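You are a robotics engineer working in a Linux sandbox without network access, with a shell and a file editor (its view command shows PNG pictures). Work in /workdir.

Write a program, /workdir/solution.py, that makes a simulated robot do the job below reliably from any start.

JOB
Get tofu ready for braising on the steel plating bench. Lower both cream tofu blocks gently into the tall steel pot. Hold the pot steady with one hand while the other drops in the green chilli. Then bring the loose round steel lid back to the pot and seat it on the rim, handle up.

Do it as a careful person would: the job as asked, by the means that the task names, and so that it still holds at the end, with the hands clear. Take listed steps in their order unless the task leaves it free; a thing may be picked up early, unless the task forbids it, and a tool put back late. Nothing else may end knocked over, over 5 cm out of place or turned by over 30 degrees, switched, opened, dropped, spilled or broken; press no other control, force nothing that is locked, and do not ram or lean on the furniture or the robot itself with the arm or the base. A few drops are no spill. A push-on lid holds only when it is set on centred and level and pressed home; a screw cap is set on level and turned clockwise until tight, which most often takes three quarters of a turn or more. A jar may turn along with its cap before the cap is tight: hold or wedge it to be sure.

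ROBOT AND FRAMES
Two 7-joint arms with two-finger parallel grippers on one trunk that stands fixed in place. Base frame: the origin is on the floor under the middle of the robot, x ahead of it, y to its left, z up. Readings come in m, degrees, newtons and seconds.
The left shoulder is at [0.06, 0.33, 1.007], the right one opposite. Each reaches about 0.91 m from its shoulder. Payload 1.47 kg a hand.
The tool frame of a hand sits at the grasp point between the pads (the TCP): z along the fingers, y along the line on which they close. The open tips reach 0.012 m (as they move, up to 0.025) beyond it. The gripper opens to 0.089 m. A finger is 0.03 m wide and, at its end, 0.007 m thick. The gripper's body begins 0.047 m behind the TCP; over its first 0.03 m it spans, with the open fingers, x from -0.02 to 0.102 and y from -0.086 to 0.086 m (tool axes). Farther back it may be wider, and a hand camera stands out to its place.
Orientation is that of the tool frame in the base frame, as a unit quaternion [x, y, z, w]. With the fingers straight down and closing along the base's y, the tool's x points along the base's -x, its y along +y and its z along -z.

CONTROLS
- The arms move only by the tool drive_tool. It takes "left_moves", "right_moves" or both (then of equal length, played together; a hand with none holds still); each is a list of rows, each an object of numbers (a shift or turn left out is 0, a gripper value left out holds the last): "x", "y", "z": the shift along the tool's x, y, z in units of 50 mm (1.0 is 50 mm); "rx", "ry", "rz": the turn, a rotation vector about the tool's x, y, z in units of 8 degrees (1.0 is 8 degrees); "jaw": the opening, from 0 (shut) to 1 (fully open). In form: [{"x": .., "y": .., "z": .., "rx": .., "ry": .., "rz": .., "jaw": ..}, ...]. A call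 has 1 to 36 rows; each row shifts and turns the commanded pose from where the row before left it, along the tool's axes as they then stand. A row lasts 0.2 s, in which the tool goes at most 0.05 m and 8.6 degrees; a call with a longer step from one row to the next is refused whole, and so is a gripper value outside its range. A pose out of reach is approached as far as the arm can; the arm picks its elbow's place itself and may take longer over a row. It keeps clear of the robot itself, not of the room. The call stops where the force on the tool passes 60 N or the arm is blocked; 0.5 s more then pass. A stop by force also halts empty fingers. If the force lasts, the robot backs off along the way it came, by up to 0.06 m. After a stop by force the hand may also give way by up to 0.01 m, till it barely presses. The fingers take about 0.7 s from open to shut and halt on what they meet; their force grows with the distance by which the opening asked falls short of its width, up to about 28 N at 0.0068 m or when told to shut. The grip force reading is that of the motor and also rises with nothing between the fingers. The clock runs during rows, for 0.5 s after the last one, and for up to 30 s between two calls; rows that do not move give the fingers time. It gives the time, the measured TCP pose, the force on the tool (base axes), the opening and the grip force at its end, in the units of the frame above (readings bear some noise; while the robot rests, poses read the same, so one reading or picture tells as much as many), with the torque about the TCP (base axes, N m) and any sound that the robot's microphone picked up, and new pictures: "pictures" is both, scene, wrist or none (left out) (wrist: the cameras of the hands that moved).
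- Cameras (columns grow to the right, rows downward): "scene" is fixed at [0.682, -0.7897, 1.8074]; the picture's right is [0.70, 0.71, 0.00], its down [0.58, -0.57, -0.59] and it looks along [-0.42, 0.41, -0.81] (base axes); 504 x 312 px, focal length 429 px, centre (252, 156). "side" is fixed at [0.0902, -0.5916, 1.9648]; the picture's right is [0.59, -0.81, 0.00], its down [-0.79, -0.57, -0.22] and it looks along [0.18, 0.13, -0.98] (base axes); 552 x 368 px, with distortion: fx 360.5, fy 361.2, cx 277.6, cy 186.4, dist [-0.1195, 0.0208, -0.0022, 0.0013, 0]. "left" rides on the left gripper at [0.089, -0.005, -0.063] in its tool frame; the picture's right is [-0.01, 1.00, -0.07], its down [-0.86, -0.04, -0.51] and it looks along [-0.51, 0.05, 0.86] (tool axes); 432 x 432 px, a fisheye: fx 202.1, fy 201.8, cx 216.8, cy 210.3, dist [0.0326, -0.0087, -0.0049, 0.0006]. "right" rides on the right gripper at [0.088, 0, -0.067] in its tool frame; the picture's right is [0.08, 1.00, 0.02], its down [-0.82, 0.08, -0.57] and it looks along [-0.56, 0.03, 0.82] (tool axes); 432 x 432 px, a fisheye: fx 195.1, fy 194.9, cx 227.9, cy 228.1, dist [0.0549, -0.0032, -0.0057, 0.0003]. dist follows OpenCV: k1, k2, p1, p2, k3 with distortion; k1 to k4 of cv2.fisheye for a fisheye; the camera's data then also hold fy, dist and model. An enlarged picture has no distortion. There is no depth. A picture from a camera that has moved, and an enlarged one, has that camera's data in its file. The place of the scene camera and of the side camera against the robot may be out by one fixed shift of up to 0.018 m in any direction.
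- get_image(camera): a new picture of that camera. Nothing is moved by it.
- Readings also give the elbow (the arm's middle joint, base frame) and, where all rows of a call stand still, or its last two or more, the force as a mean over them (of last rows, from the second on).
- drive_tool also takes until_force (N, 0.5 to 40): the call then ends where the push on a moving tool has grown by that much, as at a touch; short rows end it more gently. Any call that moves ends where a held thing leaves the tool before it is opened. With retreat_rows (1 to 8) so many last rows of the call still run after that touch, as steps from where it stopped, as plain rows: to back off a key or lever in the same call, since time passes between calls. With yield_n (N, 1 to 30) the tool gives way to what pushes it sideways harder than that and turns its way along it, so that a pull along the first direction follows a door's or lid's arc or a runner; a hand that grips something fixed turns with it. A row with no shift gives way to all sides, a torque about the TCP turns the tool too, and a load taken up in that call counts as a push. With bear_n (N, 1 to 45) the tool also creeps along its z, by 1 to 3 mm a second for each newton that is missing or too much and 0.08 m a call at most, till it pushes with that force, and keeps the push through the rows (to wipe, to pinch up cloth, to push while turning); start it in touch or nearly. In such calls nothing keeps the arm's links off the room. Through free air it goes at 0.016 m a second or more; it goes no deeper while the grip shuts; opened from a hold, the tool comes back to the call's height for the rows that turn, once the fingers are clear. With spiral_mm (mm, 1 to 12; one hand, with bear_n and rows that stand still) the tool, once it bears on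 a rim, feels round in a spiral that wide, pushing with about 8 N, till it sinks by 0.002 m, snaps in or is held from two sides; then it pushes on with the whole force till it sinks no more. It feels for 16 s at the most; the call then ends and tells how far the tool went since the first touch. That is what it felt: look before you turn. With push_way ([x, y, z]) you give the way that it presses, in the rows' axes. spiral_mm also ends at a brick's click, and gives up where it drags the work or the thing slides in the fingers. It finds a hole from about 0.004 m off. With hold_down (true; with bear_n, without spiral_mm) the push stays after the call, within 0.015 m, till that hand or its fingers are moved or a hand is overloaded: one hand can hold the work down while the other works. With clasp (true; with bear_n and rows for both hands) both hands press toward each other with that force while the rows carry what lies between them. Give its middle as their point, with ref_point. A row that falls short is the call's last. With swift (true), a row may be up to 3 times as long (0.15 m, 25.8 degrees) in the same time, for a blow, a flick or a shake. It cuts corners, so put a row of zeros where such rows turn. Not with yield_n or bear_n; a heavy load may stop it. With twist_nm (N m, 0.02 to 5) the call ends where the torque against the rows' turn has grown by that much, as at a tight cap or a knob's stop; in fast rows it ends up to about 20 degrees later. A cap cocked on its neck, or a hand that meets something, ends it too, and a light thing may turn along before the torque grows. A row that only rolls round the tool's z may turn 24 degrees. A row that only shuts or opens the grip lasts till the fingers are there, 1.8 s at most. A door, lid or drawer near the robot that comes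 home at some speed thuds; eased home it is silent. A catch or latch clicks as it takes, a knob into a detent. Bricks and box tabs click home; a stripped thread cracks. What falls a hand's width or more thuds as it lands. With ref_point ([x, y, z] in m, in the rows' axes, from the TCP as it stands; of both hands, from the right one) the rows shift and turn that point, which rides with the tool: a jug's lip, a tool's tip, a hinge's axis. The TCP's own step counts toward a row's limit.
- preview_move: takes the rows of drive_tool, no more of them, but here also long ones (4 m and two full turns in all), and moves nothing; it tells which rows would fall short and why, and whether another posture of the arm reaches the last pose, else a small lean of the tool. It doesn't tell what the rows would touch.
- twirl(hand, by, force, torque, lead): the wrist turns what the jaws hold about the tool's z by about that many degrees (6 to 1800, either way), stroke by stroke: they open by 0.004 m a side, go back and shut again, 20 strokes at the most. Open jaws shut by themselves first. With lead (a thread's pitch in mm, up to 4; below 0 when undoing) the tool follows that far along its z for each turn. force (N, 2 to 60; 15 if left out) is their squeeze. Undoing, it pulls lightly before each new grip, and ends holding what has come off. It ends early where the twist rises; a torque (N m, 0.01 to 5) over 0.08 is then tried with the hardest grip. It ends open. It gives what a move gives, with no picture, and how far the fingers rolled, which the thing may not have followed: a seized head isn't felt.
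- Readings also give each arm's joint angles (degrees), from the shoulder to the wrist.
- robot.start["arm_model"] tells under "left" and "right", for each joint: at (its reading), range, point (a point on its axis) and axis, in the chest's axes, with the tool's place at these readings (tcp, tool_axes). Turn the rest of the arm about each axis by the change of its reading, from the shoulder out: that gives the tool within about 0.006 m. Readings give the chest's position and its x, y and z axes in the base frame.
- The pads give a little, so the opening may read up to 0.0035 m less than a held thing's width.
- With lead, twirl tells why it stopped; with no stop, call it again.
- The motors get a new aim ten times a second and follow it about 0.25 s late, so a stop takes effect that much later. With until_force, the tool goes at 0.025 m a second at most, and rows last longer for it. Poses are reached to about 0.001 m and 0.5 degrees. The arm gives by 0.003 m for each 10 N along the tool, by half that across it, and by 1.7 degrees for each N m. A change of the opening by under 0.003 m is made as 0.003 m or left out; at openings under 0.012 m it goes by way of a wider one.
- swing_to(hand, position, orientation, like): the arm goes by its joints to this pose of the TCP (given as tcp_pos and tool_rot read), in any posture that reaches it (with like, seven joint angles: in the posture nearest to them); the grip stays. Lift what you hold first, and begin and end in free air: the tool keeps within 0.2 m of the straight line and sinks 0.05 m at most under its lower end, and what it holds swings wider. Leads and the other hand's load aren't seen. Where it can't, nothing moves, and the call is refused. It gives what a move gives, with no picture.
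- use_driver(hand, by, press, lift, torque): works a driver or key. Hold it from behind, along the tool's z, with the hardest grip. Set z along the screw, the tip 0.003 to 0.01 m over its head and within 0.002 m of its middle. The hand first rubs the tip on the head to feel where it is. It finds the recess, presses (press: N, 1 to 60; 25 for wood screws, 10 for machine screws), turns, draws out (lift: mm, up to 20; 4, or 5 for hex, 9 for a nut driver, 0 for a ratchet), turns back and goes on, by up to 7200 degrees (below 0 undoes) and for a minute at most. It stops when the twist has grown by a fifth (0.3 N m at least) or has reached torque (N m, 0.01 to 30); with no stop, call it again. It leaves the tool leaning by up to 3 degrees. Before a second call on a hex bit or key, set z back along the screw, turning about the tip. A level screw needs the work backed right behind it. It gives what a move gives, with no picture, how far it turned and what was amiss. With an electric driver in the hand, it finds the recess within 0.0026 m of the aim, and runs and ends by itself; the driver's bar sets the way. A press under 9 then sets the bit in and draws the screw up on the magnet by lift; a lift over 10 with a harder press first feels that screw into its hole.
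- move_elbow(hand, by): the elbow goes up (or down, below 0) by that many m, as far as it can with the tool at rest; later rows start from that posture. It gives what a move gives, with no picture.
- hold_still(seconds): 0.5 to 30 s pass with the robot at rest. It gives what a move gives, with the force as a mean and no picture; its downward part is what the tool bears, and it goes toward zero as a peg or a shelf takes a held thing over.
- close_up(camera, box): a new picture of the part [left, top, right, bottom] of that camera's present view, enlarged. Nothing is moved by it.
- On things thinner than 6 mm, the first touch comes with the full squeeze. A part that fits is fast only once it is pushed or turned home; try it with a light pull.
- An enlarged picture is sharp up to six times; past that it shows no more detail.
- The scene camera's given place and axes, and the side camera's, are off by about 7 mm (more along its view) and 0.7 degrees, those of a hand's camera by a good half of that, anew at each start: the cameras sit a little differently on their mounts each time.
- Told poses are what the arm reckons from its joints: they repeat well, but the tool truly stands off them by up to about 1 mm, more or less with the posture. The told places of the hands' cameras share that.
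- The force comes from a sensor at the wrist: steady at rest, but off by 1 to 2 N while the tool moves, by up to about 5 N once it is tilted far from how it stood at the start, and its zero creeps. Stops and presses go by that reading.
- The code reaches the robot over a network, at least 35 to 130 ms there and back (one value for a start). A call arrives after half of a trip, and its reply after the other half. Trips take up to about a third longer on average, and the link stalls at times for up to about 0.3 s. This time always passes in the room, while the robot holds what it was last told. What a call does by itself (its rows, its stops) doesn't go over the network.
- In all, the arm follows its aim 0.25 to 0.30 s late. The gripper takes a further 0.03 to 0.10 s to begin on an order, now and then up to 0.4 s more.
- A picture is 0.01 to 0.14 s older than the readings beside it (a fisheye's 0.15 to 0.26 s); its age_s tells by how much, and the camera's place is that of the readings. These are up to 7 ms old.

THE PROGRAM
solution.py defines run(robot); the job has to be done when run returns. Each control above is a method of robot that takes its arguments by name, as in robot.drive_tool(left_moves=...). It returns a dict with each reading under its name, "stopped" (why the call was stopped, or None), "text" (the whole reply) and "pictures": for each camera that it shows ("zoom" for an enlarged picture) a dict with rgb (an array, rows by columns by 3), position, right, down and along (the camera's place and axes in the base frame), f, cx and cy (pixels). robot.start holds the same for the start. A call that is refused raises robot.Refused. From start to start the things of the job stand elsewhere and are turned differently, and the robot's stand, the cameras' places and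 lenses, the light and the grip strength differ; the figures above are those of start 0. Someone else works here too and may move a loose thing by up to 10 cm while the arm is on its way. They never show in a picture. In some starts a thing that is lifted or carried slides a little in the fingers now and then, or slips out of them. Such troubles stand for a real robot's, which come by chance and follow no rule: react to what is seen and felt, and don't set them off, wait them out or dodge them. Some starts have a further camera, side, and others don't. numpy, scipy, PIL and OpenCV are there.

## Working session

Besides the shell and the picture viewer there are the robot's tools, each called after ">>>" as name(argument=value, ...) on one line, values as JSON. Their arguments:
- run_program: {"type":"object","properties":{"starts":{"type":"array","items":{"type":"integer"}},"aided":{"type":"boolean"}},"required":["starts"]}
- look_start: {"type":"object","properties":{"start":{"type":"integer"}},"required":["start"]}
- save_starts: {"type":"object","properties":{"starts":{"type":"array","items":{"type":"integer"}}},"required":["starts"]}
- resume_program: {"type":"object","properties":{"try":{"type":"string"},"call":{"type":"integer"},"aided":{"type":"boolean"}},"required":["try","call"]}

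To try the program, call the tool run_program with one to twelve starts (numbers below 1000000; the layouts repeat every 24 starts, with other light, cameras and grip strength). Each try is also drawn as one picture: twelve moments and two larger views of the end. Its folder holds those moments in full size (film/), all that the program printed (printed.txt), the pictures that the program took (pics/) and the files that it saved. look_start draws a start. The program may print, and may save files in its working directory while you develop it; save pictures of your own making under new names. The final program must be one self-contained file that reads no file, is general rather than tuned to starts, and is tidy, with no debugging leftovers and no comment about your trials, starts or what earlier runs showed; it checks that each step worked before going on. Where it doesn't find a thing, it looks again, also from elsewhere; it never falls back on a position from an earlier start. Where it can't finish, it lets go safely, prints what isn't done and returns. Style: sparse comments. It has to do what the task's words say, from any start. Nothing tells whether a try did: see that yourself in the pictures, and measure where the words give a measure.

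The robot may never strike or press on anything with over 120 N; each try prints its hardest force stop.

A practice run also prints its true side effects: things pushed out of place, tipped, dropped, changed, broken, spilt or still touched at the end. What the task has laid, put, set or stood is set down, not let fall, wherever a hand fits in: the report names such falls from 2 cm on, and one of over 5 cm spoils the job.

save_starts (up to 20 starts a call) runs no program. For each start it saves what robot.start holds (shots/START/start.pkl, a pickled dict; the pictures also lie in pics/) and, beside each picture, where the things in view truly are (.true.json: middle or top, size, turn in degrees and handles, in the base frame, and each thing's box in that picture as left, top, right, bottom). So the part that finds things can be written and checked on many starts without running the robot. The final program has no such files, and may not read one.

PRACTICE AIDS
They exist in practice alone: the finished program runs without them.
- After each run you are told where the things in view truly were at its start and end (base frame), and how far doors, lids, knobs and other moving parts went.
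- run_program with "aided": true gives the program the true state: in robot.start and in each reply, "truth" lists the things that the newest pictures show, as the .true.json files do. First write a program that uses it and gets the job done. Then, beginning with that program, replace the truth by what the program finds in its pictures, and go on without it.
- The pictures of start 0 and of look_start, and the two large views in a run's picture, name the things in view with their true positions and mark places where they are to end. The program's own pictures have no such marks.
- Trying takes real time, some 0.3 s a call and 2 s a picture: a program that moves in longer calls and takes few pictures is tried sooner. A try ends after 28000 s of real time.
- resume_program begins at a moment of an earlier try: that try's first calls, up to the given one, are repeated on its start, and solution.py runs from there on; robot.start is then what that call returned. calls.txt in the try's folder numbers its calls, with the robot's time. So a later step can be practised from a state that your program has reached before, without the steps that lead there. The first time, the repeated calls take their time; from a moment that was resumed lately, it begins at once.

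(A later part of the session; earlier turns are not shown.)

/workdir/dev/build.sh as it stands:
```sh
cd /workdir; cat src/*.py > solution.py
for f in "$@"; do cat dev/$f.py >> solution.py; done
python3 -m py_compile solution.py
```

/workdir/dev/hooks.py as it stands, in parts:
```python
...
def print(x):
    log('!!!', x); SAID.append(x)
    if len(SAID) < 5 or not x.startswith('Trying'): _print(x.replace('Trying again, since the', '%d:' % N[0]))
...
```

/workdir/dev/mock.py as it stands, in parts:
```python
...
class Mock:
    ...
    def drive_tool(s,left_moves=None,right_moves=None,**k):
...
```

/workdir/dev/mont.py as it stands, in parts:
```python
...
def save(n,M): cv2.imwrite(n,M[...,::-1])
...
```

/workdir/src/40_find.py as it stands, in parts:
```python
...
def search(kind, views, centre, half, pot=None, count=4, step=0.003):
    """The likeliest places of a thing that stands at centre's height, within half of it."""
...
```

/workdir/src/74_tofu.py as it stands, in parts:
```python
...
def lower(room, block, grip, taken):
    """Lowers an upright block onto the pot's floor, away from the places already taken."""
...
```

View /workdir/v/a.png

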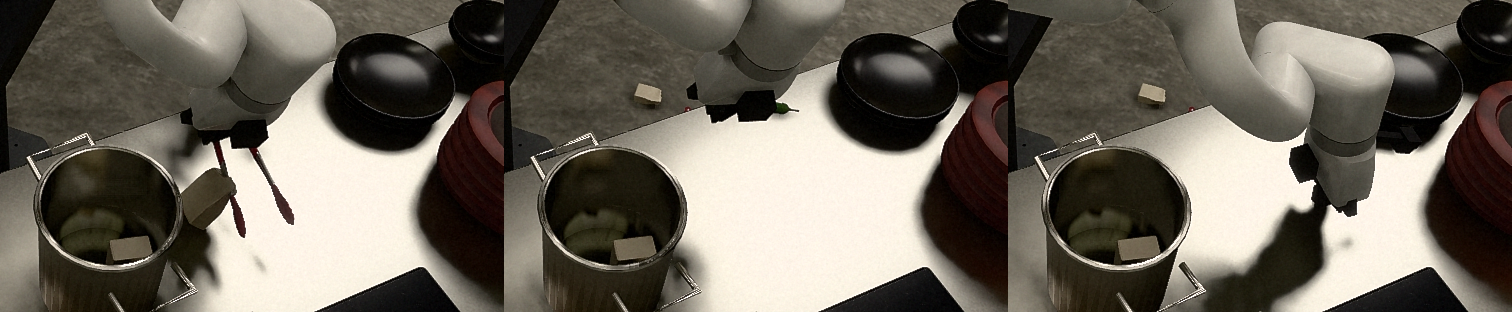

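```bash
cd /workdir; cat > solution.py <<'E'
def run(robot):
    def show(s):
        print(s.get('stopped'), [(s[h + '_tcp_pos'], s[h + '_ft_force'], s[h + '_finger_gap'], s[h + '_finger_force']) for h in ('left', 'right')])
    print(robot.start['text'][:600])
    robot.get_image(camera='right'); robot.get_image(camera='left')
    show(robot.drive_tool(right_moves=[{'jaw': 0.036/0.089}]))
    robot.get_image(camera='right'); robot.get_image(camera='left')
    show(robot.drive_tool(right_moves=[{'jaw': 0}]))
    robot.get_image(camera='right'); robot.get_image(camera='left')
E
```

```text
(no output)
```

>>> resume_program(try="142_start402", call=304)

```text
start 402: the program ran to its end; ended at 578 s after 8 calls; force stops 0; side effects: tongs was pushed out of place; tongs is still touched; tongs/arm is still touched; picture: runs/146_start402/film.png
truly, at the start (base frame, m): tofu block middle [0.531, -0.388, 0.826]; soup pot middle [0.434, -0.552, 0.901], turned 139.0 degrees; tofu block middle [0.621, -0.294, 0.827]; chilli middle [0.574, -0.16, 0.821], turned 47.0 degrees; pot lid middle [0.192, -0.633, 0.831], turned 160.0 degrees
truly, at the end (base frame, m): tofu block middle [0.485, -0.483, 0.851]; soup pot middle [0.454, -0.5, 0.901], turned 139.0 degrees; tofu block middle [0.559, -0.356, 0.859]; chilli middle [0.574, -0.16, 0.821], turned 47.0 degrees; pot lid middle [0.192, -0.633, 0.831], turned 160.0 degrees; tongs middle [0.57, -0.278, 0.908], turned -51.0 degrees; induction plate heat dial middle [0.65, -0.508, 0.848], turned to 210.0 degrees (shut 210.0, open 0.0); side plate middle [0.754, -0.04, 0.846], turned -165.0 degrees; side plate middle [0.755, -0.04, 0.835], turned -23.0 degrees; side plate middle [0.756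, -0.039, 0.825], turned -170.0 degrees; induction plate middle [0.831, -0.576, 0.844], turned -135.0 degrees; sizzle plate middle [0.845, -0.591, 0.894], turned 135.0 degrees; sizzle board middle [0.94, -0.154, 0.919], turned 155.0 degrees; sizzle board middle [0.939, -0.153, 0.895], turned 155.0 degrees; sizzle board middle [0.939, -0.154, 0.871], turned 154.0 degrees; sizzle board middle [0.939, -0.154, 0.847], turned 155.0 degrees
truly, parts that move: induction plate heat dial turns from 210 (shut) to 0 (open) degrees: 210 at the start, 210 to 210 on the way, 210 at the end
clock: 569.3
left_tcp_pos: [0.4995, -0.2057, 0.9319]
left_tool_rot: [0.731, -0.034, -0.105, 0.673]
left_ft_force: [-3.9, 1.7, -6.5]
left_ft_torque: [0.67, 0.37, -0.36]
left_finger_gap: 0.0223
left_finger_force: 27.1
left_joint angles: [16.9, 42.4, 21.7, 95.2, 93.6, 61.8, -42.3]
left_elbow: [0.2781, 0.243, 1.19]
right_tcp_pos: [0.5362, -0.3007, 0.9283]
right_tool_rot: [0.512, 0.844, 0.06, -0.15]
right_ft_force: [5.1, -2.4, 3.8]
right_ft_torque: [0.09, 0.06, 0.0]
right_finger_gap: 0.0205
right_finger_force: 22.5
right_joint angles: [-27.4, 13.8, 26.6, 107.3, 8.9, 72.1, -121.9]
right_elbow: [0.17
None [([0.5063, -0.2021, 0.9295], [2.8, 0.5, -3.3], 0.0221, 26.6), ([0.5367, -0.3007, 0.9304], [-2.5, -1.3, 1.3], 0.0373, 0.0)]
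None [([0.5025, -0.2046, 0.9296], [-1.8, -0.7, -5.1], 0.0221, 27.4), ([0.5383, -0.3005, 0.9317], [2.0, 0.2, 2.7], 0.0156, 24.3)]
```

```bash
cd /workdir; python3 -c "
from PIL import Image
import glob
fs=sorted(glob.glob('runs/146_start402/pics/*.png'))[-6:]
print(fs)
o=Image.new('RGB',(432*3,432*2))
for k,f in enumerate(fs): o.paste(Image.open(f),(432*(k//2),432*(k%2)))
o.save('v/a.png')
"
```

```text
['runs/146_start402/pics/342_right.png', 'runs/146_start402/pics/343_left.png', 'runs/146_start402/pics/345_right.png', 'runs/146_start402/pics/346_left.png', 'runs/146_start402/pics/348_right.png', 'runs/146_start402/pics/349_left.png']
```

View /workdir/v/a.png

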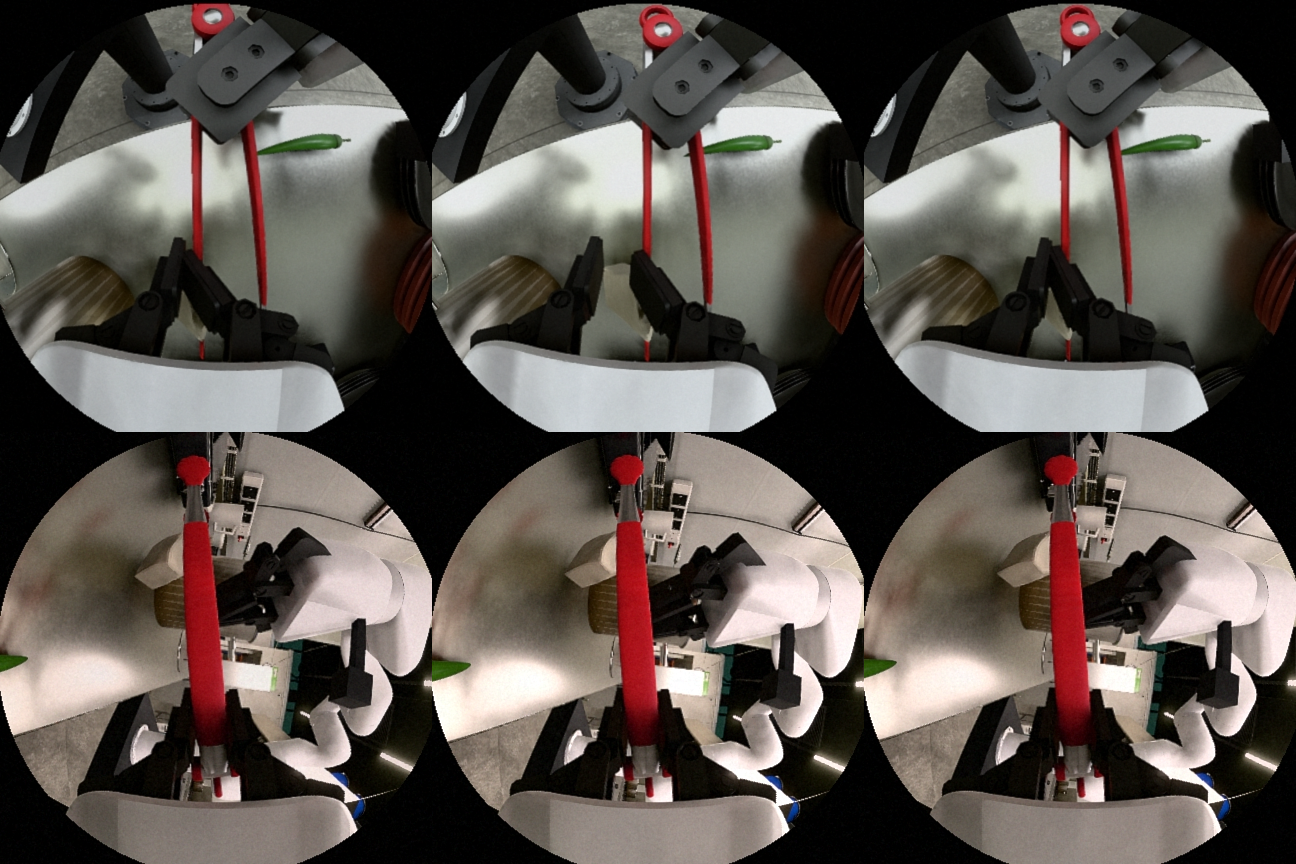

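```bash
cd /workdir; python3 - <<'E'
import glob,re
for f in sorted(glob.glob('runs/1[2-4][0-9]_start*/log.txt')):
    L=[l for l in open(f) if re.match(r'\d+ \d+s',l)]
    out=[]
    for l in L:
        m=re.search(r'^(\d+) \S+ (\S*) ([lr])\[.* g([\d.]+)/([\d.]+)',l)
        if not m: continue
        n,w,h,g,ff=m.groups(); g=float(g); ff=float(ff)
        if w.endswith('regrip/jaw') and ff>10 and not 2<g<8: out.append((n,'regrip',g,ff))
        if 'weigh/move' in w and ff>8 and g<19: out.append((n,'weigh',g,ff))
    if out: print(f,out[:5])
E
python3 -c "
from PIL import Image
import glob
fs=['runs/142_start402/pics/%s_right.png'%n for n in ('213','358','362','375','400','426')]
o=Image.new('RGB',(432*3,240*2))
for k,f in enumerate(fs): o.paste(Image.open(f).crop((0,170,432,410)),(432*(k%3),240*(k//3)))
o.save('v/a.png')
"
```

```text
runs/128_start288/log.txt [('420', 'regrip', 0.0, 23.1), ('425', 'regrip', 0.0, 22.5), ('430', 'regrip', 0.0, 22.8), ('541', 'regrip', 21.6, 27.8)]
runs/137_start219/log.txt [('31', 'weigh', 17.9, 22.1), ('35', 'weigh', 17.9, 22.1), ('45', 'weigh', 17.9, 21.7), ('59', 'weigh', 17.9, 21.8), ('72', 'weigh', 17.9, 22.1)]
runs/137_start240/log.txt [('31', 'weigh', 18.2, 27.6), ('35', 'weigh', 18.2, 28.1), ('48', 'weigh', 18.2, 27.7), ('52', 'weigh', 18.2, 27.8)]
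runs/137_start257/log.txt [('31', 'weigh', 18.1, 27.6), ('35', 'weigh', 18.1, 28.2), ('49', 'weigh', 18.1, 27.7), ('62', 'weigh', 18.1, 28.0), ('75', 'weigh', 18.1, 27.2)]
runs/137_start262/log.txt [('31', 'weigh', 18.1, 26.5), ('35', 'weigh', 18.1, 27.0), ('49', 'weigh', 18.1, 26.6), ('62', 'weigh', 18.1, 27.0), ('75', 'weigh', 18.1, 26.7)]
runs/137_start267/log.txt [('31', 'weigh', 17.9, 27.7), ('35', 'weigh', 17.9, 28.1), ('45', 'weigh', 17.9, 28.2), ('59', 'weigh', 17.9, 27.8), ('72', 'weigh', 17.9, 27.9)]
runs/137_start276/log.txt [('31', 'weigh', 18.5, 20.4), ('35', 'weigh', 18.5, 20.8), ('49', 'weigh', 17.9, 20.9), ('62', 'weigh', 17.9, 21.3), ('75', 'weigh', 17.9, 21.0)]
runs/138_start300/log.txt [('141', 'weigh', 17.9, 28.3), ('145', 'weigh', 17.9, 27.4), ('159', 'weigh', 17.9, 28.3), ('163', 'weigh', 17.9, 28.0)]
runs/138_start305/log.txt [('130', 'weigh', 18.0, 28.0), ('134', 'weigh', 18.0, 27.5), ('148', 'weigh', 18.0, 27.5), ('161', 'weigh', 18.0, 28.1), ('174', 'weigh', 18.0, 27.7)]
runs/138_start306/log.txt [('140', 'weigh', 18.2, 26.4), ('144', 'weigh', 18.2, 26.2), ('158', 'weigh', 18.2, 26.5), ('171', 'weigh', 18.2, 26.6), ('184', 'weigh', 18.2, 27.1)]
runs/138_start310/log.txt [('146', 'weigh', 18.1, 27.8), ('150', 'weigh', 18.1, 28.3), ('164', 'weigh', 18.1, 28.1), ('177', 'weigh', 18.1, 28.2), ('190', 'weigh', 18.1, 28.0)]
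runs/138_start311/log.txt [('136', 'weigh', 18.1, 27.2), ('140', 'weigh', 18.1, 27.7), ('154', 'weigh', 18.1, 27.7), ('167', 'weigh', 18.1, 27.9), ('171', 'weigh', 18.1, 27.9)]
runs/138_start312/log.txt [('153', 'weigh', 17.9, 28.1), ('157', 'weigh', 17.9, 28.0), ('170', 'weigh', 17.9, 27.5), ('174', 'weigh', 17.9, 27.8)]
runs/138_start313/log.txt [('123', 'weigh', 17.9, 28.0), ('127', 'weigh', 17.9, 27.7), ('137', 'weigh', 17.9, 28.3), ('151', 'weigh', 17.9, 28.0), ('165', 'weigh', 17.9, 27.7)]
runs/138_start315/log.txt [('145', 'weigh', 18.0, 21.8), ('149', 'weigh', 18.0, 21.8), ('159', 'weigh', 18.0, 21.7), ('173', 'weigh', 18.0, 22.0), ('187', 'weigh', 18.0, 22.2)]
```

View /workdir/v/a.png

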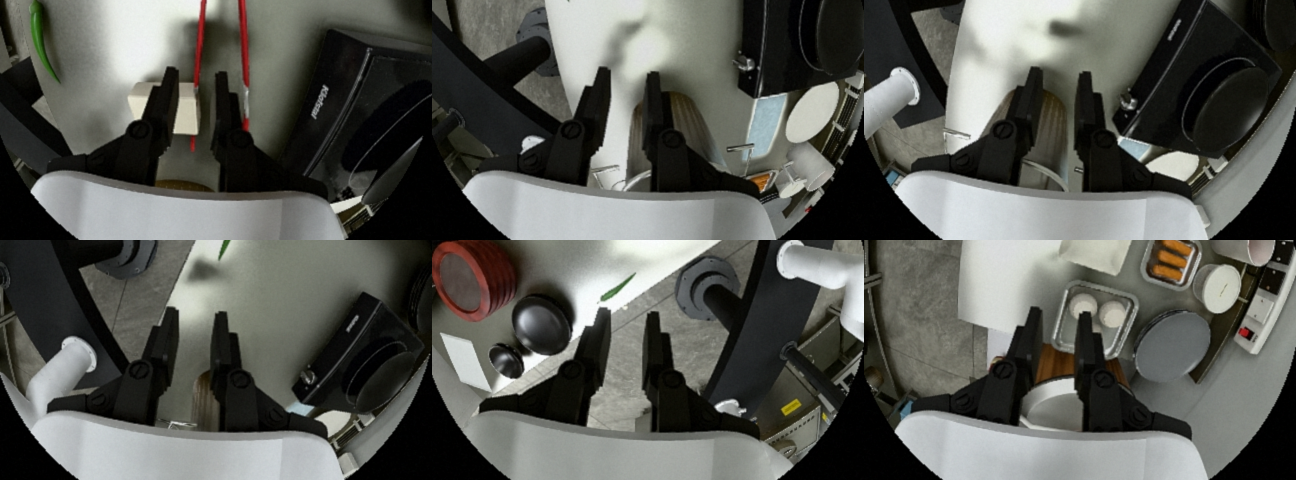

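```bash
cd /workdir; cat > solution.py <<'E'
def run(robot):
    def show(s):
        print(s.get('stopped'), [(s[h + '_ft_force'], s[h + '_finger_gap'], s[h + '_finger_force']) for h in ('left', 'right')])
    def jaw(g): show(robot.drive_tool(right_moves=[{'jaw': g/0.089}]))
    print(robot.start['text'][600:1200])
    jaw(0.036)
    show(robot.drive_tool(right_moves=[{'z': -0.4}]*3))
    robot.get_image(camera='right')
    jaw(0)
    robot.get_image(camera='right')
    jaw(0.055)
    robot.get_image(camera='right')
    jaw(0)
    robot.get_image(camera='right')
    jaw(0.089)
    robot.get_image(camera='right')
    jaw(0)
    robot.get_image(camera='right')
E
```

```text
(no output)
```

>>> resume_program(try="142_start402", call=304)

```text
start 402: the program ran to its end; ended at 580 s after 13 calls; force stops 0; side effects: tongs was pushed out of place; tongs is still touched; tongs/arm is still touched; picture: runs/147_start402/film.png
truly, at the start (base frame, m): tofu block middle [0.531, -0.388, 0.826]; soup pot middle [0.434, -0.552, 0.901], turned 139.0 degrees; tofu block middle [0.621, -0.294, 0.827]; chilli middle [0.574, -0.16, 0.821], turned 47.0 degrees; pot lid middle [0.192, -0.633, 0.831], turned 160.0 degrees
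truly, at the end (base frame, m): tofu block middle [0.485, -0.483, 0.851]; soup pot middle [0.454, -0.5, 0.901], turned 139.0 degrees; tofu block middle [0.562, -0.357, 0.863]; chilli middle [0.574, -0.16, 0.821], turned 47.0 degrees; pot lid middle [0.192, -0.633, 0.831], turned 160.0 degrees; tongs middle [0.572, -0.278, 0.91], turned -50.0 degrees; induction plate heat dial middle [0.65, -0.508, 0.848], turned to 210.0 degrees (shut 210.0, open 0.0); side plate middle [0.754, -0.04, 0.846], turned -165.0 degrees; side plate middle [0.755, -0.04, 0.835], turned -23.0 degrees; side plate middle [0.756, -0.039, 0.825], turned -170.0 degrees; induction plate middle [0.831, -0.576, 0.844], turned -135.0 degrees; sizzle plate middle [0.845, -0.591, 0.894], turned 135.0 degrees; sizzle board middle [0.94, -0.154, 0.919], turned 155.0 degrees; sizzle board middle [0.939, -0.153, 0.895], turned 155.0 degrees; sizzle board middle [0.939, -0.154, 0.871], turned 154.0 degrees; sizzle board middle [0.939, -0.154, 0.847], turned 155.0 degrees
truly, parts that move: induction plate heat dial turns from 210 (shut) to 0 (open) degrees: 210 at the start, 210 to 210 on the way, 210 at the end
31, -0.3619, 1.2798]
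right joints allow a turn about the tool's z of: [300.0, -100.0]
chest position: [0.0001, -0.0, 1.007]
chest axes: [[1.0, 0.0, -0.0001], [0.0, 1.0, 0.0001], [0.0001, -0.0001, 1.0]]
None [([2.5, 1.0, -3.2], 0.0221, 27.9), ([-2.1, -1.3, 1.1], 0.0373, 0.0)]
None [([0.4, -0.4, -2.4], 0.0221, 26.8), ([0.5, -0.2, -0.6], 0.0361, 0.0)]
None [([0.3, -0.3, -2.5], 0.0216, 26.4), ([0.6, -0.4, -0.2], 0.0, 22.0)]
None [([0.2, -0.2, -2.5], 0.0216, 27.7), ([0.5, -0.3, -0.2], 0.0552, 0.0)]
None [([0.3, -0.1, -2.4], 0.0216, 26.8), ([0.4, -0.3, -0.3], 0.0, 22.4)]
None [([0.1, -0.3, -2.4], 0.0212, 27.9), ([0.5, -0.4, -0.4], 0.0888, 0.1)]
None [([0.3, -0.3, -2.4], 0.0212, 26.8), ([0.6, -0.4, -0.2], 0.0, 22.5)]
```

```bash
cd /workdir; python3 -c "
from PIL import Image
import glob
fs=sorted(glob.glob('runs/147_start402/pics/*.png'))[-6:]
o=Image.new('RGB',(432*3,280*2))
for k,f in enumerate(fs): o.paste(Image.open(f).crop((0,130,432,410)),(432*(k%3),280*(k//3)))
o.save('v/a.png')
"
```

```text
(no output)
```

View /workdir/v/a.png

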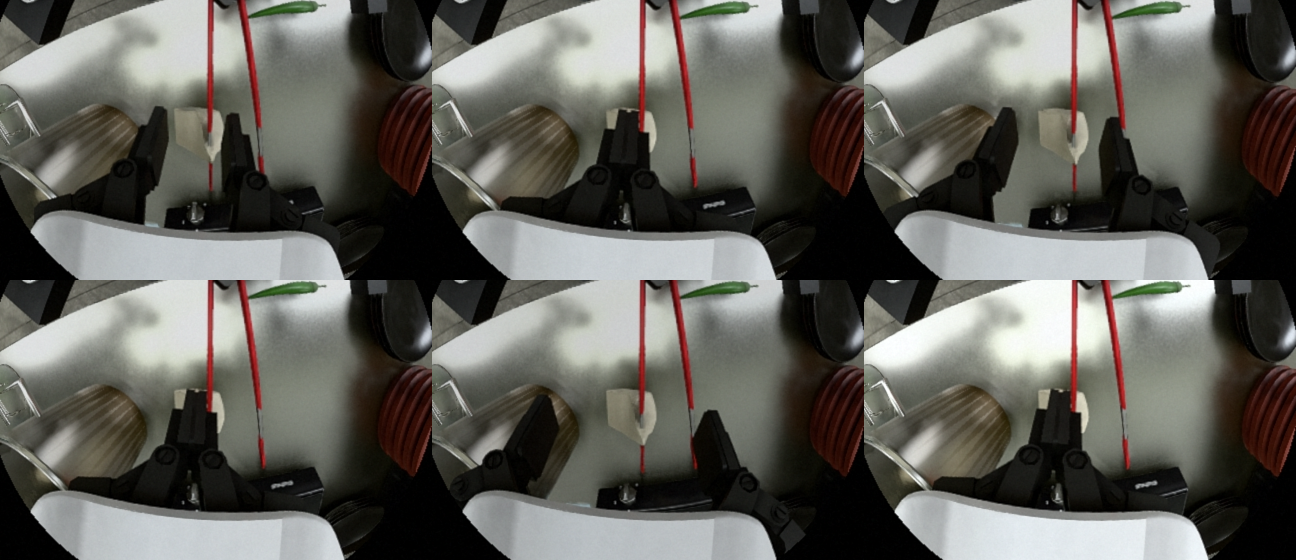

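```bash
cd /workdir; bash dev/build.sh; awk '$1>=135 && $1<=215 {printf "%s:%s:%s ", $1, $2, substr($4,1,3)}' runs/142_start410/calls.txt; echo; ls runs/142_start410/pics | grep right.png | tr '\n' ' ' | sed 's/_right.png//g'; python3 - <<'E'
import glob,re
for f in sorted(glob.glob('runs/1[2-4][0-9]_start*/log.txt')):
    seq=[]
    for l in open(f):
        m=re.search(r'^(\d+) \S+ (\S*) ([lr])\[.* g([\d.]+)/([\d.]+)',l)
        if m and m.group(2).startswith('pick/squeeze'): seq.append('%s/%s'%m.groups()[3:])
        elif m and seq and m.group(2).startswith('lift'): print(f[5:17],len(seq),' '.join(seq[-5:]),'L %s/%s'%m.groups()[3:]); seq=[]
E
```

```text
135:278.4:dri 136:279.4:hol 137:279.5:get 138:279.6:clo 139:281.0:hol 140:281.0:get 141:281.1:clo 142:283.9:swi 143:286.6:dri 144:287.7:hol 145:287.8:get 146:287.8:clo 147:296.1:dri 148:297.1:hol 149:297.2:get 150:297.3:clo 151:298.3:dri 152:300.7:dri 153:302.1:dri 154:303.5:dri 155:304.9:dri 156:306.6:dri 157:308.0:dri 158:309.2:dri 159:310.4:dri 160:311.6:dri 161:313.5:dri 162:314.7:dri 163:316.3:dri 164:317.7:dri 165:319.1:dri 166:320.5:dri 167:321.9:dri 168:323.3:dri 169:328.2:dri 170:329.3:hol 171:329.3:get 172:329.4:clo 173:339.0:dri 174:340.0:hol 175:340.1:get 176:340.1:clo 177:344.0:dri 178:345.2:dri 179:349.3:dri 180:353.5:dri 181:354.5:dri 182:355.9:dri 183:356.9:dri 184:358.5:dri 185:366.1:dri 186:367.9:dri 187:368.9:hol 188:369.0:get 189:369.1:clo 190:370.5:hol 191:370.5:get 192:370.6:clo 193:374.1:dri 194:375.6:mov 195:376.6:hol 196:376.6:get 197:376.7:clo 198:384.3:dri 199:385.4:hol 200:385.4:get 201:385.5:clo 202:386.9:dri 203:388.9:dri 204:390.5:dri 205:391.6:hol 206:391.6:get 207:391.7:clo 208:393.5:dri 209:394.5:hol 210:394.6:get 211:394.6:clo 212:396.9:dri 213:397.9:hol 214:397.9:get 215:398.0:clo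 
000 005 010 015 019 024 029 034 039 044 049 063 068 083 088 098 109 112 116 122 135 140 150 161 164 170 174 198 203 217 220 226 230 236 240 245 253 266 120_start264 8 18.9/0.1 18.9/0.0 18.1/0.0 18.1/0.0 17.5/1.4 L 17.5/1.0
120_start266 5 18.5/0.1 18.5/0.1 17.6/0.1 17.6/0.6 17.2/1.6 L 17.2/1.3
120_start268 6 18.0/0.1 18.0/0.1 17.6/0.9 17.6/0.5 17.2/1.0 L 17.2/1.7
120_start268 18 13.2/0.0 13.2/0.1 13.2/0.1 12.8/0.3 12.3/1.9 L 12.3/1.8
120_start269 5 17.9/0.0 17.9/0.1 17.9/0.0 17.7/0.1 17.7/1.5 L 17.7/1.4
120_start270 5 18.4/0.1 17.7/0.0 18.0/0.3 17.7/0.2 17.7/1.6 L 17.7/1.3
120_start272 5 17.6/0.2 17.9/0.0 17.3/0.6 17.6/0.2 17.3/1.5 L 17.3/2.0
120_start275 7 18.4/0.1 18.4/0.0 17.7/0.5 17.7/0.4 17.7/1.5 L 17.7/2.0
120_start276 7 17.9/0.0 17.5/0.0 17.5/0.1 17.2/0.8 17.2/1.4 L 17.2/1.9
120_start276 23 11.2/0.0 11.2/0.1 10.8/0.0 10.8/1.0 10.8/1.9 L 10.8/1.9
120_start277 7 18.8/0.1 18.0/0.1 18.0/0.1 18.0/0.1 17.6/1.5 L 17.6/0.9
120_start283 12 15.5/0.1 15.5/0.0 15.1/0.0 15.1/0.1 15.1/2.1 L 15.1/1.1
128_start273 9 18.3/0.1 17.7/0.2 17.7/0.0 17.7/1.0 17.7/2.1 L 17.7/1.6
128_start284 7 18.6/0.0 17.5/0.0 17.5/0.1 17.5/0.1 17.5/1.3 L 17.5/1.3
128_start285 5 18.9/0.1 18.9/0.1 18.5/0.0 18.1/0.1 17.6/1.4 L 17.6/1.2
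128_start286 8 17.5/0.1 17.5/0.1 17.5/0.0 17.5/0.9 17.5/1.6 L 17.5/1.8
128_start287 7 18.0/0.2 18.0/0.1 18.0/0.1 17.5/0.0 17.3/1.8 L 17.3/1.1
128_start289 7 18.0/0.0 18.0/0.0 17.6/0.9 17.6/0.4 17.2/1.5 L 17.2/1.1
128_start290 16 13.9/0.0 13.9/0.0 13.9/0.1 13.6/1.0 13.6/2.1 L 13.6/1.7
128_start292 7 17.6/0.0 17.6/0.0 16.8/0.1 16.8/0.3 16.8/2.0 L 16.8/2.6
128_start293 6 18.5/0.0 18.5/0.1 17.5/0.3 17.5/0.3 17.5/1.2 L 17.5/0.8
138_start300 8 17.9/0.0 17.9/0.1 17.9/0.1 17.1/0.8 16.8/1.2 L 16.8/2.0
138_start305 7 18.3/0.0 18.3/0.0 17.0/0.0 17.0/0.1 16.7/1.6 L 16.7/1.0
138_start306 4 18.8/0.0 18.2/0.1 18.2/0.0 17.2/1.3 L 17.2/1.0
138_start310 6 18.5/0.0 18.5/0.0 18.1/0.3 18.1/0.2 18.1/1.9 L 18.1/1.4
138_start311 7 18.1/0.1 18.1/0.0 18.1/0.2 17.3/1.1 17.3/1.7 L 17.3/1.5
138_start312 6 18.6/0.1 18.6/0.1 17.9/0.0 17.9/0.1 17.5/1.5 L 17.5/1.2
138_start313 7 18.4/0.1 18.4/0.1 17.7/0.3 17.7/0.2 17.3/1.5 L 17.3/1.1
138_start315 7 18.8/0.1 18.0/0.0 18.0/0.1 17.6/1.0 17.6/1.7 L 17.6/1.3
```

```bash
cd /workdir; cat src/20_view.py | sed -n '1,110p'; sed -n '/^class Tongs/,/^class /p' src/30_things.py
```

```text
# ---------------------------------------------------------------- pictures

def structure(image, blur):
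    gx = cv2.Sobel(image, cv2.CV_32F, 1, 0, scale=1 / 8)
    gy = cv2.Sobel(image, cv2.CV_32F, 0, 1, scale=1 / 8)
    return cv2.GaussianBlur(np.dstack([(gx * gx).mean(2), (gx * gy).mean(2), (gy * gy).mean(2)]), (0, 0), blur)


class View:
    """One picture with its camera. For a hand camera, tool is the TCP's pose."""

    def __init__(self, picture, tool=None, gap=0.089, load=None):
        self.rgb = np.ascontiguousarray(picture["rgb"])
        self.model = picture.get("model", "pinhole")
        self.dist = np.array(picture.get("dist", np.zeros(5)), float)
        self.f = np.array([picture["f"], picture.get("fy", picture["f"])], float)
        self.c = np.array([picture["cx"], picture["cy"]], float) - 0.5
        axes = np.column_stack([picture[k] for k in ("right", "down", "along")])
        self.told = np.array(picture["position"], float), turn(rotvec(axes))
        self.position, self.axes = self.told
        self.tool = tool
        self.clear = self._clear_part(gap, load)
        self.tone = np.sqrt(cv2.GaussianBlur(self.rgb.astype(np.float32), (0, 0), 0.6) / 255 + 0.01)
        self.tensor = structure(self.tone, 0.7)
        self.grain = 2 * np.percentile((self.tensor[..., 0] + self.tensor[..., 2])[self.clear > 0], 35) + 1e-5
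        self.tints = self._tints()

    def _tints(self):
        """How cream, green, red and light each pixel is, with the camera's colour cast taken out."""
        grey = self.tone.mean(2)
        neutral = (self.clear > 0) & (grey >= np.median(grey[self.clear > 0]))
        white = np.median(self.tone[neutral] / grey[neutral, None], axis=0)
        r, g, b = np.moveaxis(np.log((self.tone / white)**2 + 0.06), 2, 0)
        cream = np.interp((r + g) / 2 - b, [-0.05, 0.13, 0.22, 0.32], [-0.6, 1.6, 1.6, 0])
        cream *= np.clip((grey - 0.6) / 0.12, 0, 1) * (np.abs(r - g) < 0.15)
        green = np.clip((g - np.maximum(r, b) - 0.06) / 0.2, 0, 1)
        red = np.clip((r - np.maximum(g, b) - 0.12 - np.abs(g - b)) / 0.35, 0, 1)
        return np.dstack([cream, green, red, grey / np.median(grey[neutral])]).astype(np.float32)

    def correct(self, mount):
        """Applies the error of the camera's mount: a shift and a turn in tool axes."""
        if self.tool is not None:
            R = self.tool[:3, :3]
            self.position = self.told[0] + R @ mount[:3]
            self.axes = turn(R @ mount[3:]) @ self.told[1]
        return self

    def project(self, points):
        q = (points - self.position) @ self.axes
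        r = np.maximum(np.hypot(q[..., 0], q[..., 1]), 1e-9)
        angle = np.arctan2(r, q[..., 2])
        if self.model == "fisheye":
            t = np.minimum(angle, 1.45)
            k = self.dist
            xy = q[..., :2] * (t * (1 + t**2 * (k[0] + t**2 * (k[1] + t**2 * (k[2] + t**2 * k[3])))) / r)[..., None]
        else:
            xy = q[..., :2] * (np.tan(np.minimum(angle, 1.2)) / r)[..., None]
            k1, k2, p1, p2 = self.dist[:4]
            x, y = xy[..., 0], xy[..., 1]
            rr = x * x + y * y
            k = 1 + rr * (k1 + rr * k2)
            xy = np.stack([x * k + 2 * p1 * x * y + p2 * (rr + 2 * x * x),
                           y * k + 2 * p2 * x * y + p1 * (rr + 2 * y * y)], axis=-1)
        return xy * self.f + self.c

    def bearings(self, pixels):
        """Unit rays through pixels, in the camera's axes."""
        xy = ((np.asarray(pixels, float) - self.c) / self.f).reshape(-1, 1, 2)
        if self.model == "fisheye":
            xy = cv2.fisheye.undistortPoints(xy, np.eye(3), self.dist[:4])
        else:
            xy = cv2.undistortPoints(xy, np.eye(3), self.dist)
        return unit(np.c_[xy[:, 0], np.ones(len(xy))])

    @staticmethod
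    def sample(image, pixels):
        grid = pixels.reshape(-1, *pixels.shape[-2:]).astype(np.float32)
        return cv2.remap(image, grid, None, cv2.INTER_LINEAR).reshape(pixels.shape[:-1] + image.shape[2:])

    def green(self, points):
        return self.sample(self.tints, self.project(points))[..., GREEN - CREAM] > 0.15

    def sees(self, points, pot=None, pixels=None):
        seen = self.sample(self.clear, self.project(points) if pixels is None else pixels) > 0.99
        return seen if pot is None else seen & ~pot.hides(self.position, points)

    def edges(self, points, tangents, power=1.0, pot=None):
        """How well an edge in the picture runs along each tangent, and whether it is in view."""
        pixels = self.project(points)
        t = unit(self.project(points + 0.001 * tangents) - pixels)
        J = self.sample(self.tensor, pixels) / self.grain
        total = J[..., 0] + J[..., 2]
        along = J[..., 0] * t[..., 0]**2 + 2 * J[..., 1] * t[..., 0] * t[..., 1] + J[..., 2] * t[..., 1]**2
        seen = self.sees(points, pot, pixels)
        return seen * (total - 2 * along) / (total + 2)**power, seen

    def from_above(self, grid, pot=None):
        """For a level grid of points: the edges' way (two layers), their strength, the tints, and what is seen."""
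        pixels = self.project(grid).astype(np.float32)
        J = self.sample(self.tensor, pixels) / np.float32(self.grain)
        a, b = np.gradient(pixels, axis=(0, 1))

        def form(u, v):
            return (J[..., 0] * u[..., 0] * v[..., 0] + J[..., 2] * u[..., 1] * v[..., 1]
                    + J[..., 1] * (u[..., 0] * v[..., 1] + u[..., 1] * v[..., 0]))

        xx, xy, yy = form(a, a), form(a, b), form(b, b)
        total = J[..., 0] + J[..., 2]
        strength = total / (total + 2)
class Tongs(Thing):
    """Its foot is under the hinge, and the arms open along x."""
    NAME, SURE, PERIOD, TURN_STEP = "tongs", 0.92, 360, 3
    SHAFT, TIP, LENGTH, MIDDLE = 0.203, 0.255, 0.272, 0.015

    @classmethod
    def arm(cls, x, side, out=0.0):
        return xyz(x, side * (0.0047 + 0.110 * x + out), cls.MIDDLE)

    def outline(self):
        return np.vstack([line(self.arm(0.03, s, d), self.arm(0.26, s, d), 0.008)
                          for s in (1, -1) for d in (0.004, -0.004)])

    def patches(self):
        def along(spans, out=0.0):
            return np.vstack([line(self.arm(a, s, out), self.arm(b, s, out)) for s in (1, -1) for a, b in spans])
        return [(RED, 1.0, along([(0.028, 0.17), (0.22, 0.264)])), (RED, -0.8, along([(0.03, 0.26)], 0.018)),
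                (RED, -0.3, along([(0.175, 0.214), (0.272, 0.29)]))]

    def shape(self, q):
        across = np.abs(q[..., 1]) - 0.0047 - 0.110 * np.clip(q[..., 0], 0, self.LENGTH)
        return box_distance(np.stack([q[..., 0], across, q[..., 2]], -1),
                            [-0.025, -0.003, 0], [self.LENGTH + 0.004, 0.003, 2 * self.MIDDLE])
```

```bash
cd /workdir; ls runs/142_start410/pics | grep png | sed -n '50,62p' | tr '\n' ' '; python3 -c "
from PIL import Image
d='runs/142_start410/pics/'
o=Image.new('RGB',(432*3,432))
o.paste(Image.open(d+'171_zoom.png').resize((432,432)),(0,0))
o.paste(Image.open(d+'175_zoom.png').resize((432,432)),(432,0))
o.paste(Image.open(d+'198_right.png').crop((110,170,290,350)).resize((432,432),Image.LANCZOS),(864,0))
o.save('v/a.png')
"
```

```text
162_zoom.png 164_right.png 165_zoom.png 170_right.png 171_zoom.png 174_right.png 175_zoom.png 198_right.png 199_zoom.png 203_right.png 204_zoom.png 217_right.png 218_zoom.png 
```

View /workdir/v/a.png

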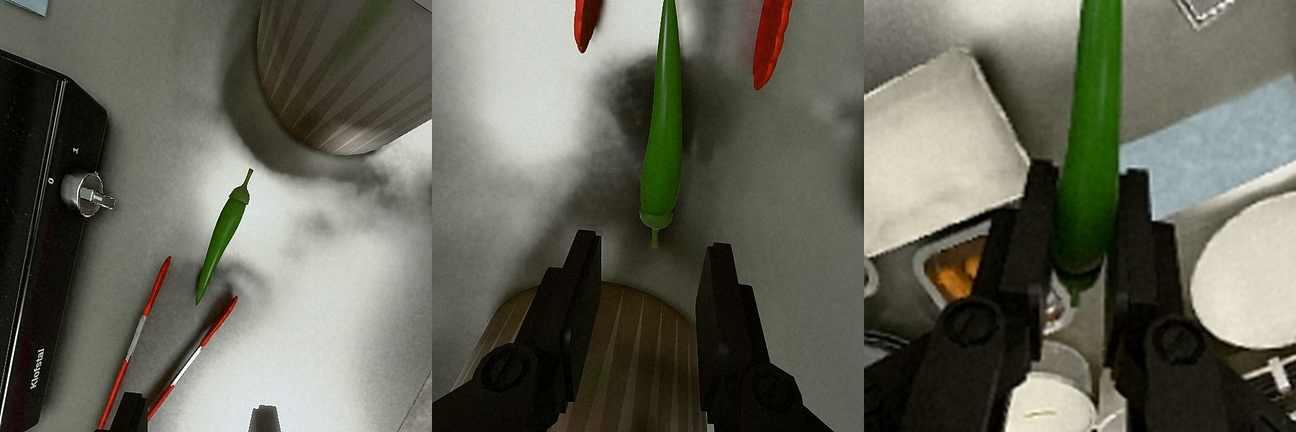

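```bash
cd /workdir; cat > solution.py <<'E'
def run(robot):
    s = robot.start
    print(s['right_tcp_pos'], s['right_ft_force'], s['right_finger_gap'], s['right_finger_force'])
E
```

```text
(no output)
```

>>> resume_program(try="142_start410", call=152)

```text
start 410: the program ran to its end; ended at 301 s after 0 calls; force stops 0; side effects: none; picture: runs/148_start410/film.png
truly, at the start (base frame, m): tofu block middle [0.541, -0.309, 0.84]; soup pot middle [0.427, -0.439, 0.915], turned -35.0 degrees; tofu block middle [0.634, -0.218, 0.84]; chilli middle [0.583, -0.355, 0.835], turned -139.0 degrees; pot lid middle [0.077, -0.688, 0.846], turned -39.0 degrees
truly, at the end (base frame, m): tofu block middle [0.396, -0.456, 0.866]; soup pot middle [0.427, -0.439, 0.915], turned -35.0 degrees; tofu block middle [0.458, -0.422, 0.866]; chilli middle [0.583, -0.355, 0.835], turned -139.0 degrees; pot lid middle [0.077, -0.688, 0.846], turned -39.0 degrees; induction plate heat dial middle [0.66, -0.429, 0.862], turned to 210.0 degrees (shut 210.0, open 0.0); tongs middle [0.729, -0.272, 0.84], turned -146.0 degrees; bench cloth middle [0.589, -0.657, 0.827], its own corners [[0.69, -0.617, 0.826], [0.689, -0.618, 0.828], [0.545, -0.753, 0.828], [0.547, -0.755, 0.826]], 53% lying open; induction plate middle [0.84, -0.499, 0.858], turned -135.0 degrees; sizzle plate middle [0.854, -0.513, 0.909], turned 135.0 degrees; side plate middle [0.718, -0.745, 0.839], turned 135.0 degrees; takeaway tray middle [0.337, -0.736, 0.849], turned -135.0 degrees; takeaway tray middle [0.337, -0.736, 0.843], turned -135.0 degrees; side plate middle [0.753, 0.029, 0.861], turned -169.0 degrees; side plate middle [0.754, 0.029, 0.85], turned -27.0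 degrees; side plate middle [0.755, 0.03, 0.839], turned -174.0 degrees
truly, parts that move: induction plate heat dial turns from 210 (shut) to 0 (open) degrees: 210 at the start, 210 to 210 on the way, 210 at the end
[0.5653, -0.3683, 0.8524] [0.2, 0.1, 0.0] 0.0341 0.0
```

>>> resume_program(try="142_start410", call=168)

```text
start 410: the program ran to its end; ended at 323 s after 0 calls; force stops 0; side effects: chilli broken; chilli is still touched; picture: runs/149_start410/film.png
truly, at the start (base frame, m): tofu block middle [0.541, -0.309, 0.84]; soup pot middle [0.427, -0.439, 0.915], turned -35.0 degrees; tofu block middle [0.634, -0.218, 0.84]; chilli middle [0.583, -0.355, 0.835], turned -139.0 degrees; pot lid middle [0.077, -0.688, 0.846], turned -39.0 degrees
truly, at the end (base frame, m): tofu block middle [0.396, -0.456, 0.866]; soup pot middle [0.427, -0.439, 0.915], turned -35.0 degrees; tofu block middle [0.458, -0.422, 0.866]; chilli middle [0.582, -0.354, 0.881], turned -140.0 degrees; pot lid middle [0.077, -0.688, 0.846], turned -39.0 degrees; induction plate heat dial middle [0.66, -0.429, 0.862], turned to 210.0 degrees (shut 210.0, open 0.0); tongs middle [0.729, -0.272, 0.84], turned -146.0 degrees; rice bowl middle [0.464, -0.349, 0.623], turned -37.0 degrees; bench cloth middle [0.589, -0.657, 0.827], its own corners [[0.69, -0.617, 0.826], [0.689, -0.618, 0.828], [0.545, -0.753, 0.828], [0.547, -0.755, 0.826]], 53% lying open; side plate middle [0.613, -0.203, 0.649], turned 92.0 degrees; induction plate middle [0.84, -0.499, 0.858], turned -135.0 degrees; rice bowl middle [0.465, -0.348, 0.609], turned -60.0 degrees; side plate middle [0.614, -0.203, 0.638], turned -152.0 degrees; rice bowl middle [0.464, -0.348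, 0.595], turned -8.0 degrees; sizzle plate middle [0.854, -0.513, 0.909], turned 135.0 degrees; side plate middle [0.613, -0.203, 0.627], turned -125.0 degrees
truly, parts that move: induction plate heat dial turns from 210 (shut) to 0 (open) degrees: 210 at the start, 210 to 210 on the way, 210 at the end
[0.5653, -0.3683, 0.8978] [0.1, 0.2, -0.1] 0.0139 1.7
```

```bash
cd /workdir; grep -n "RADIUS" src/30_things.py | head; cat > solution.py <<'E'
import numpy as np
def run(robot):
    s = robot.start
    for gap in np.arange(0.020, 0.006, -0.0004)[:16]:
        s = robot.drive_tool(right_moves=[{'jaw': g / 0.089} for g in (min(s['right_finger_gap'], gap + 0.002) + 0.0045, gap)])
        print(s['clock'], round(gap * 1000, 1), s['right_finger_gap'], s['right_finger_force'], s['right_ft_force'], [l for l in s['text'].splitlines() if 'sound' in l.lower() or 'heard' in l])
E
```

```text
77:    RADIUS, BORE, HEIGHT, FLOOR = 0.078, 0.0745, 0.18, 0.006
97:        return np.minimum(box_distance(np.stack([r, q[..., 2]], -1), [-1, 0], [self.RADIUS + 0.002, self.HEIGHT]),
107:        return (norm(a + t[..., None] * d) < self.RADIUS + 0.008) | at_ear.all(-1)
116:        return np.minimum(box_distance(np.stack([r, q[..., 2]], -1), [self.BORE, 0], [self.RADIUS, self.HEIGHT]), wire - 0.005)
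121:    RADIUS, BAR, BAR_HEIGHT = 0.082, 0.040, 0.035
125:        return [circle(self.RADIUS, 0.003), np.vstack(bar)]
135:        return np.minimum(box_distance(np.stack([r, q[..., 2]], -1), [-1, -1], [self.RADIUS, 0.005]),
165:    LENGTH, RADIUS = 0.123, 0.009
169:        return np.vstack([line((a[0], s * a[1], self.RADIUS), (b[0], s * b[1], self.RADIUS))
173:        z = self.RADIUS
```

>>> resume_program(try="142_start410", call=152)

```text
start 410: the program ran to its end; ended at 323 s after 16 calls; force stops 0; side effects: chilli broken; chilli is still touched; picture: runs/150_start410/film.png
truly, at the start (base frame, m): tofu block middle [0.541, -0.309, 0.84]; soup pot middle [0.427, -0.439, 0.915], turned -35.0 degrees; tofu block middle [0.634, -0.218, 0.84]; chilli middle [0.583, -0.355, 0.835], turned -139.0 degrees; pot lid middle [0.077, -0.688, 0.846], turned -39.0 degrees
truly, at the end (base frame, m): tofu block middle [0.396, -0.456, 0.866]; soup pot middle [0.427, -0.439, 0.915], turned -35.0 degrees; tofu block middle [0.458, -0.422, 0.866]; chilli middle [0.583, -0.354, 0.835], turned -139.0 degrees; pot lid middle [0.077, -0.688, 0.846], turned -39.0 degrees; induction plate heat dial middle [0.66, -0.429, 0.862], turned to 210.0 degrees (shut 210.0, open 0.0); tongs middle [0.729, -0.272, 0.84], turned -146.0 degrees; rice bowl middle [0.464, -0.349, 0.623], turned -37.0 degrees; rice bowl middle [0.465, -0.348, 0.609], turned -60.0 degrees; side plate middle [0.613, -0.203, 0.649], turned 92.0 degrees; side plate middle [0.614, -0.203, 0.638], turned -152.0 degrees; rice bowl middle [0.464, -0.348, 0.595], turned -8.0 degrees; side plate middle [0.613, -0.203, 0.627], turned -125.0 degrees; rice bowl middle [0.465, -0.348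, 0.581], turned 148.0 degrees; bench cloth middle [0.589, -0.657, 0.827], its own corners [[0.69, -0.617, 0.826], [0.689, -0.618, 0.828], [0.545, -0.753, 0.828], [0.547, -0.755, 0.826]], 53% lying open; side plate middle [0.612, -0.202, 0.616], turned 14.0 degrees
truly, parts that move: induction plate heat dial turns from 210 (shut) to 0 (open) degrees: 210 at the start, 210 to 210 on the way, 210 at the end
302.1 20.0 0.0201 0.1 [0.1, 0.4, 0.0] []
303.5 19.6 0.0192 0.1 [0.1, 0.3, 0.0] []
304.9 19.2 0.0192 0.1 [0.2, 0.2, 0.0] []
306.3 18.8 0.0192 0.0 [0.3, 0.2, 0.0] []
307.7 18.4 0.018 0.0 [0.1, 0.1, 0.1] []
309.1 18.0 0.018 0.0 [0.1, 0.3, -0.1] []
310.5 17.6 0.017 0.8 [0.1, 0.1, -0.1] []
311.9 17.2 0.0177 0.6 [0.1, 0.2, 0.0] []
313.3 16.8 0.017 1.4 [0.1, 0.2, 0.1] []
314.7 16.4 0.0167 2.5 [0.1, 0.2, 0.1] []
315.9 16.0 0.0167 2.1 [0.2, 0.2, 0.1] []
317.8 15.6 0.0161 0.1 [0.1, 0.1, 0.0] []
319.2 15.2 0.0149 0.1 [0.1, 0.2, 0.0] []
320.6 14.8 0.0149 0.0 [0.0, 0.3, 0.1] []
322.0 14.4 0.0149 0.1 [0.1, 0.2, 0.0] []
323.4 14.0 0.0139 0.0 [0.1, 0.1, 0.1] []
```

```bash
cd /workdir; cat > solution.py <<'E'
def run(robot):
    s = robot.start
    print(s['right_tcp_pos'], s['right_ft_force'], s['right_finger_gap'], s['right_finger_force'], s['stopped'])
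E
```

```text
(no output)
```

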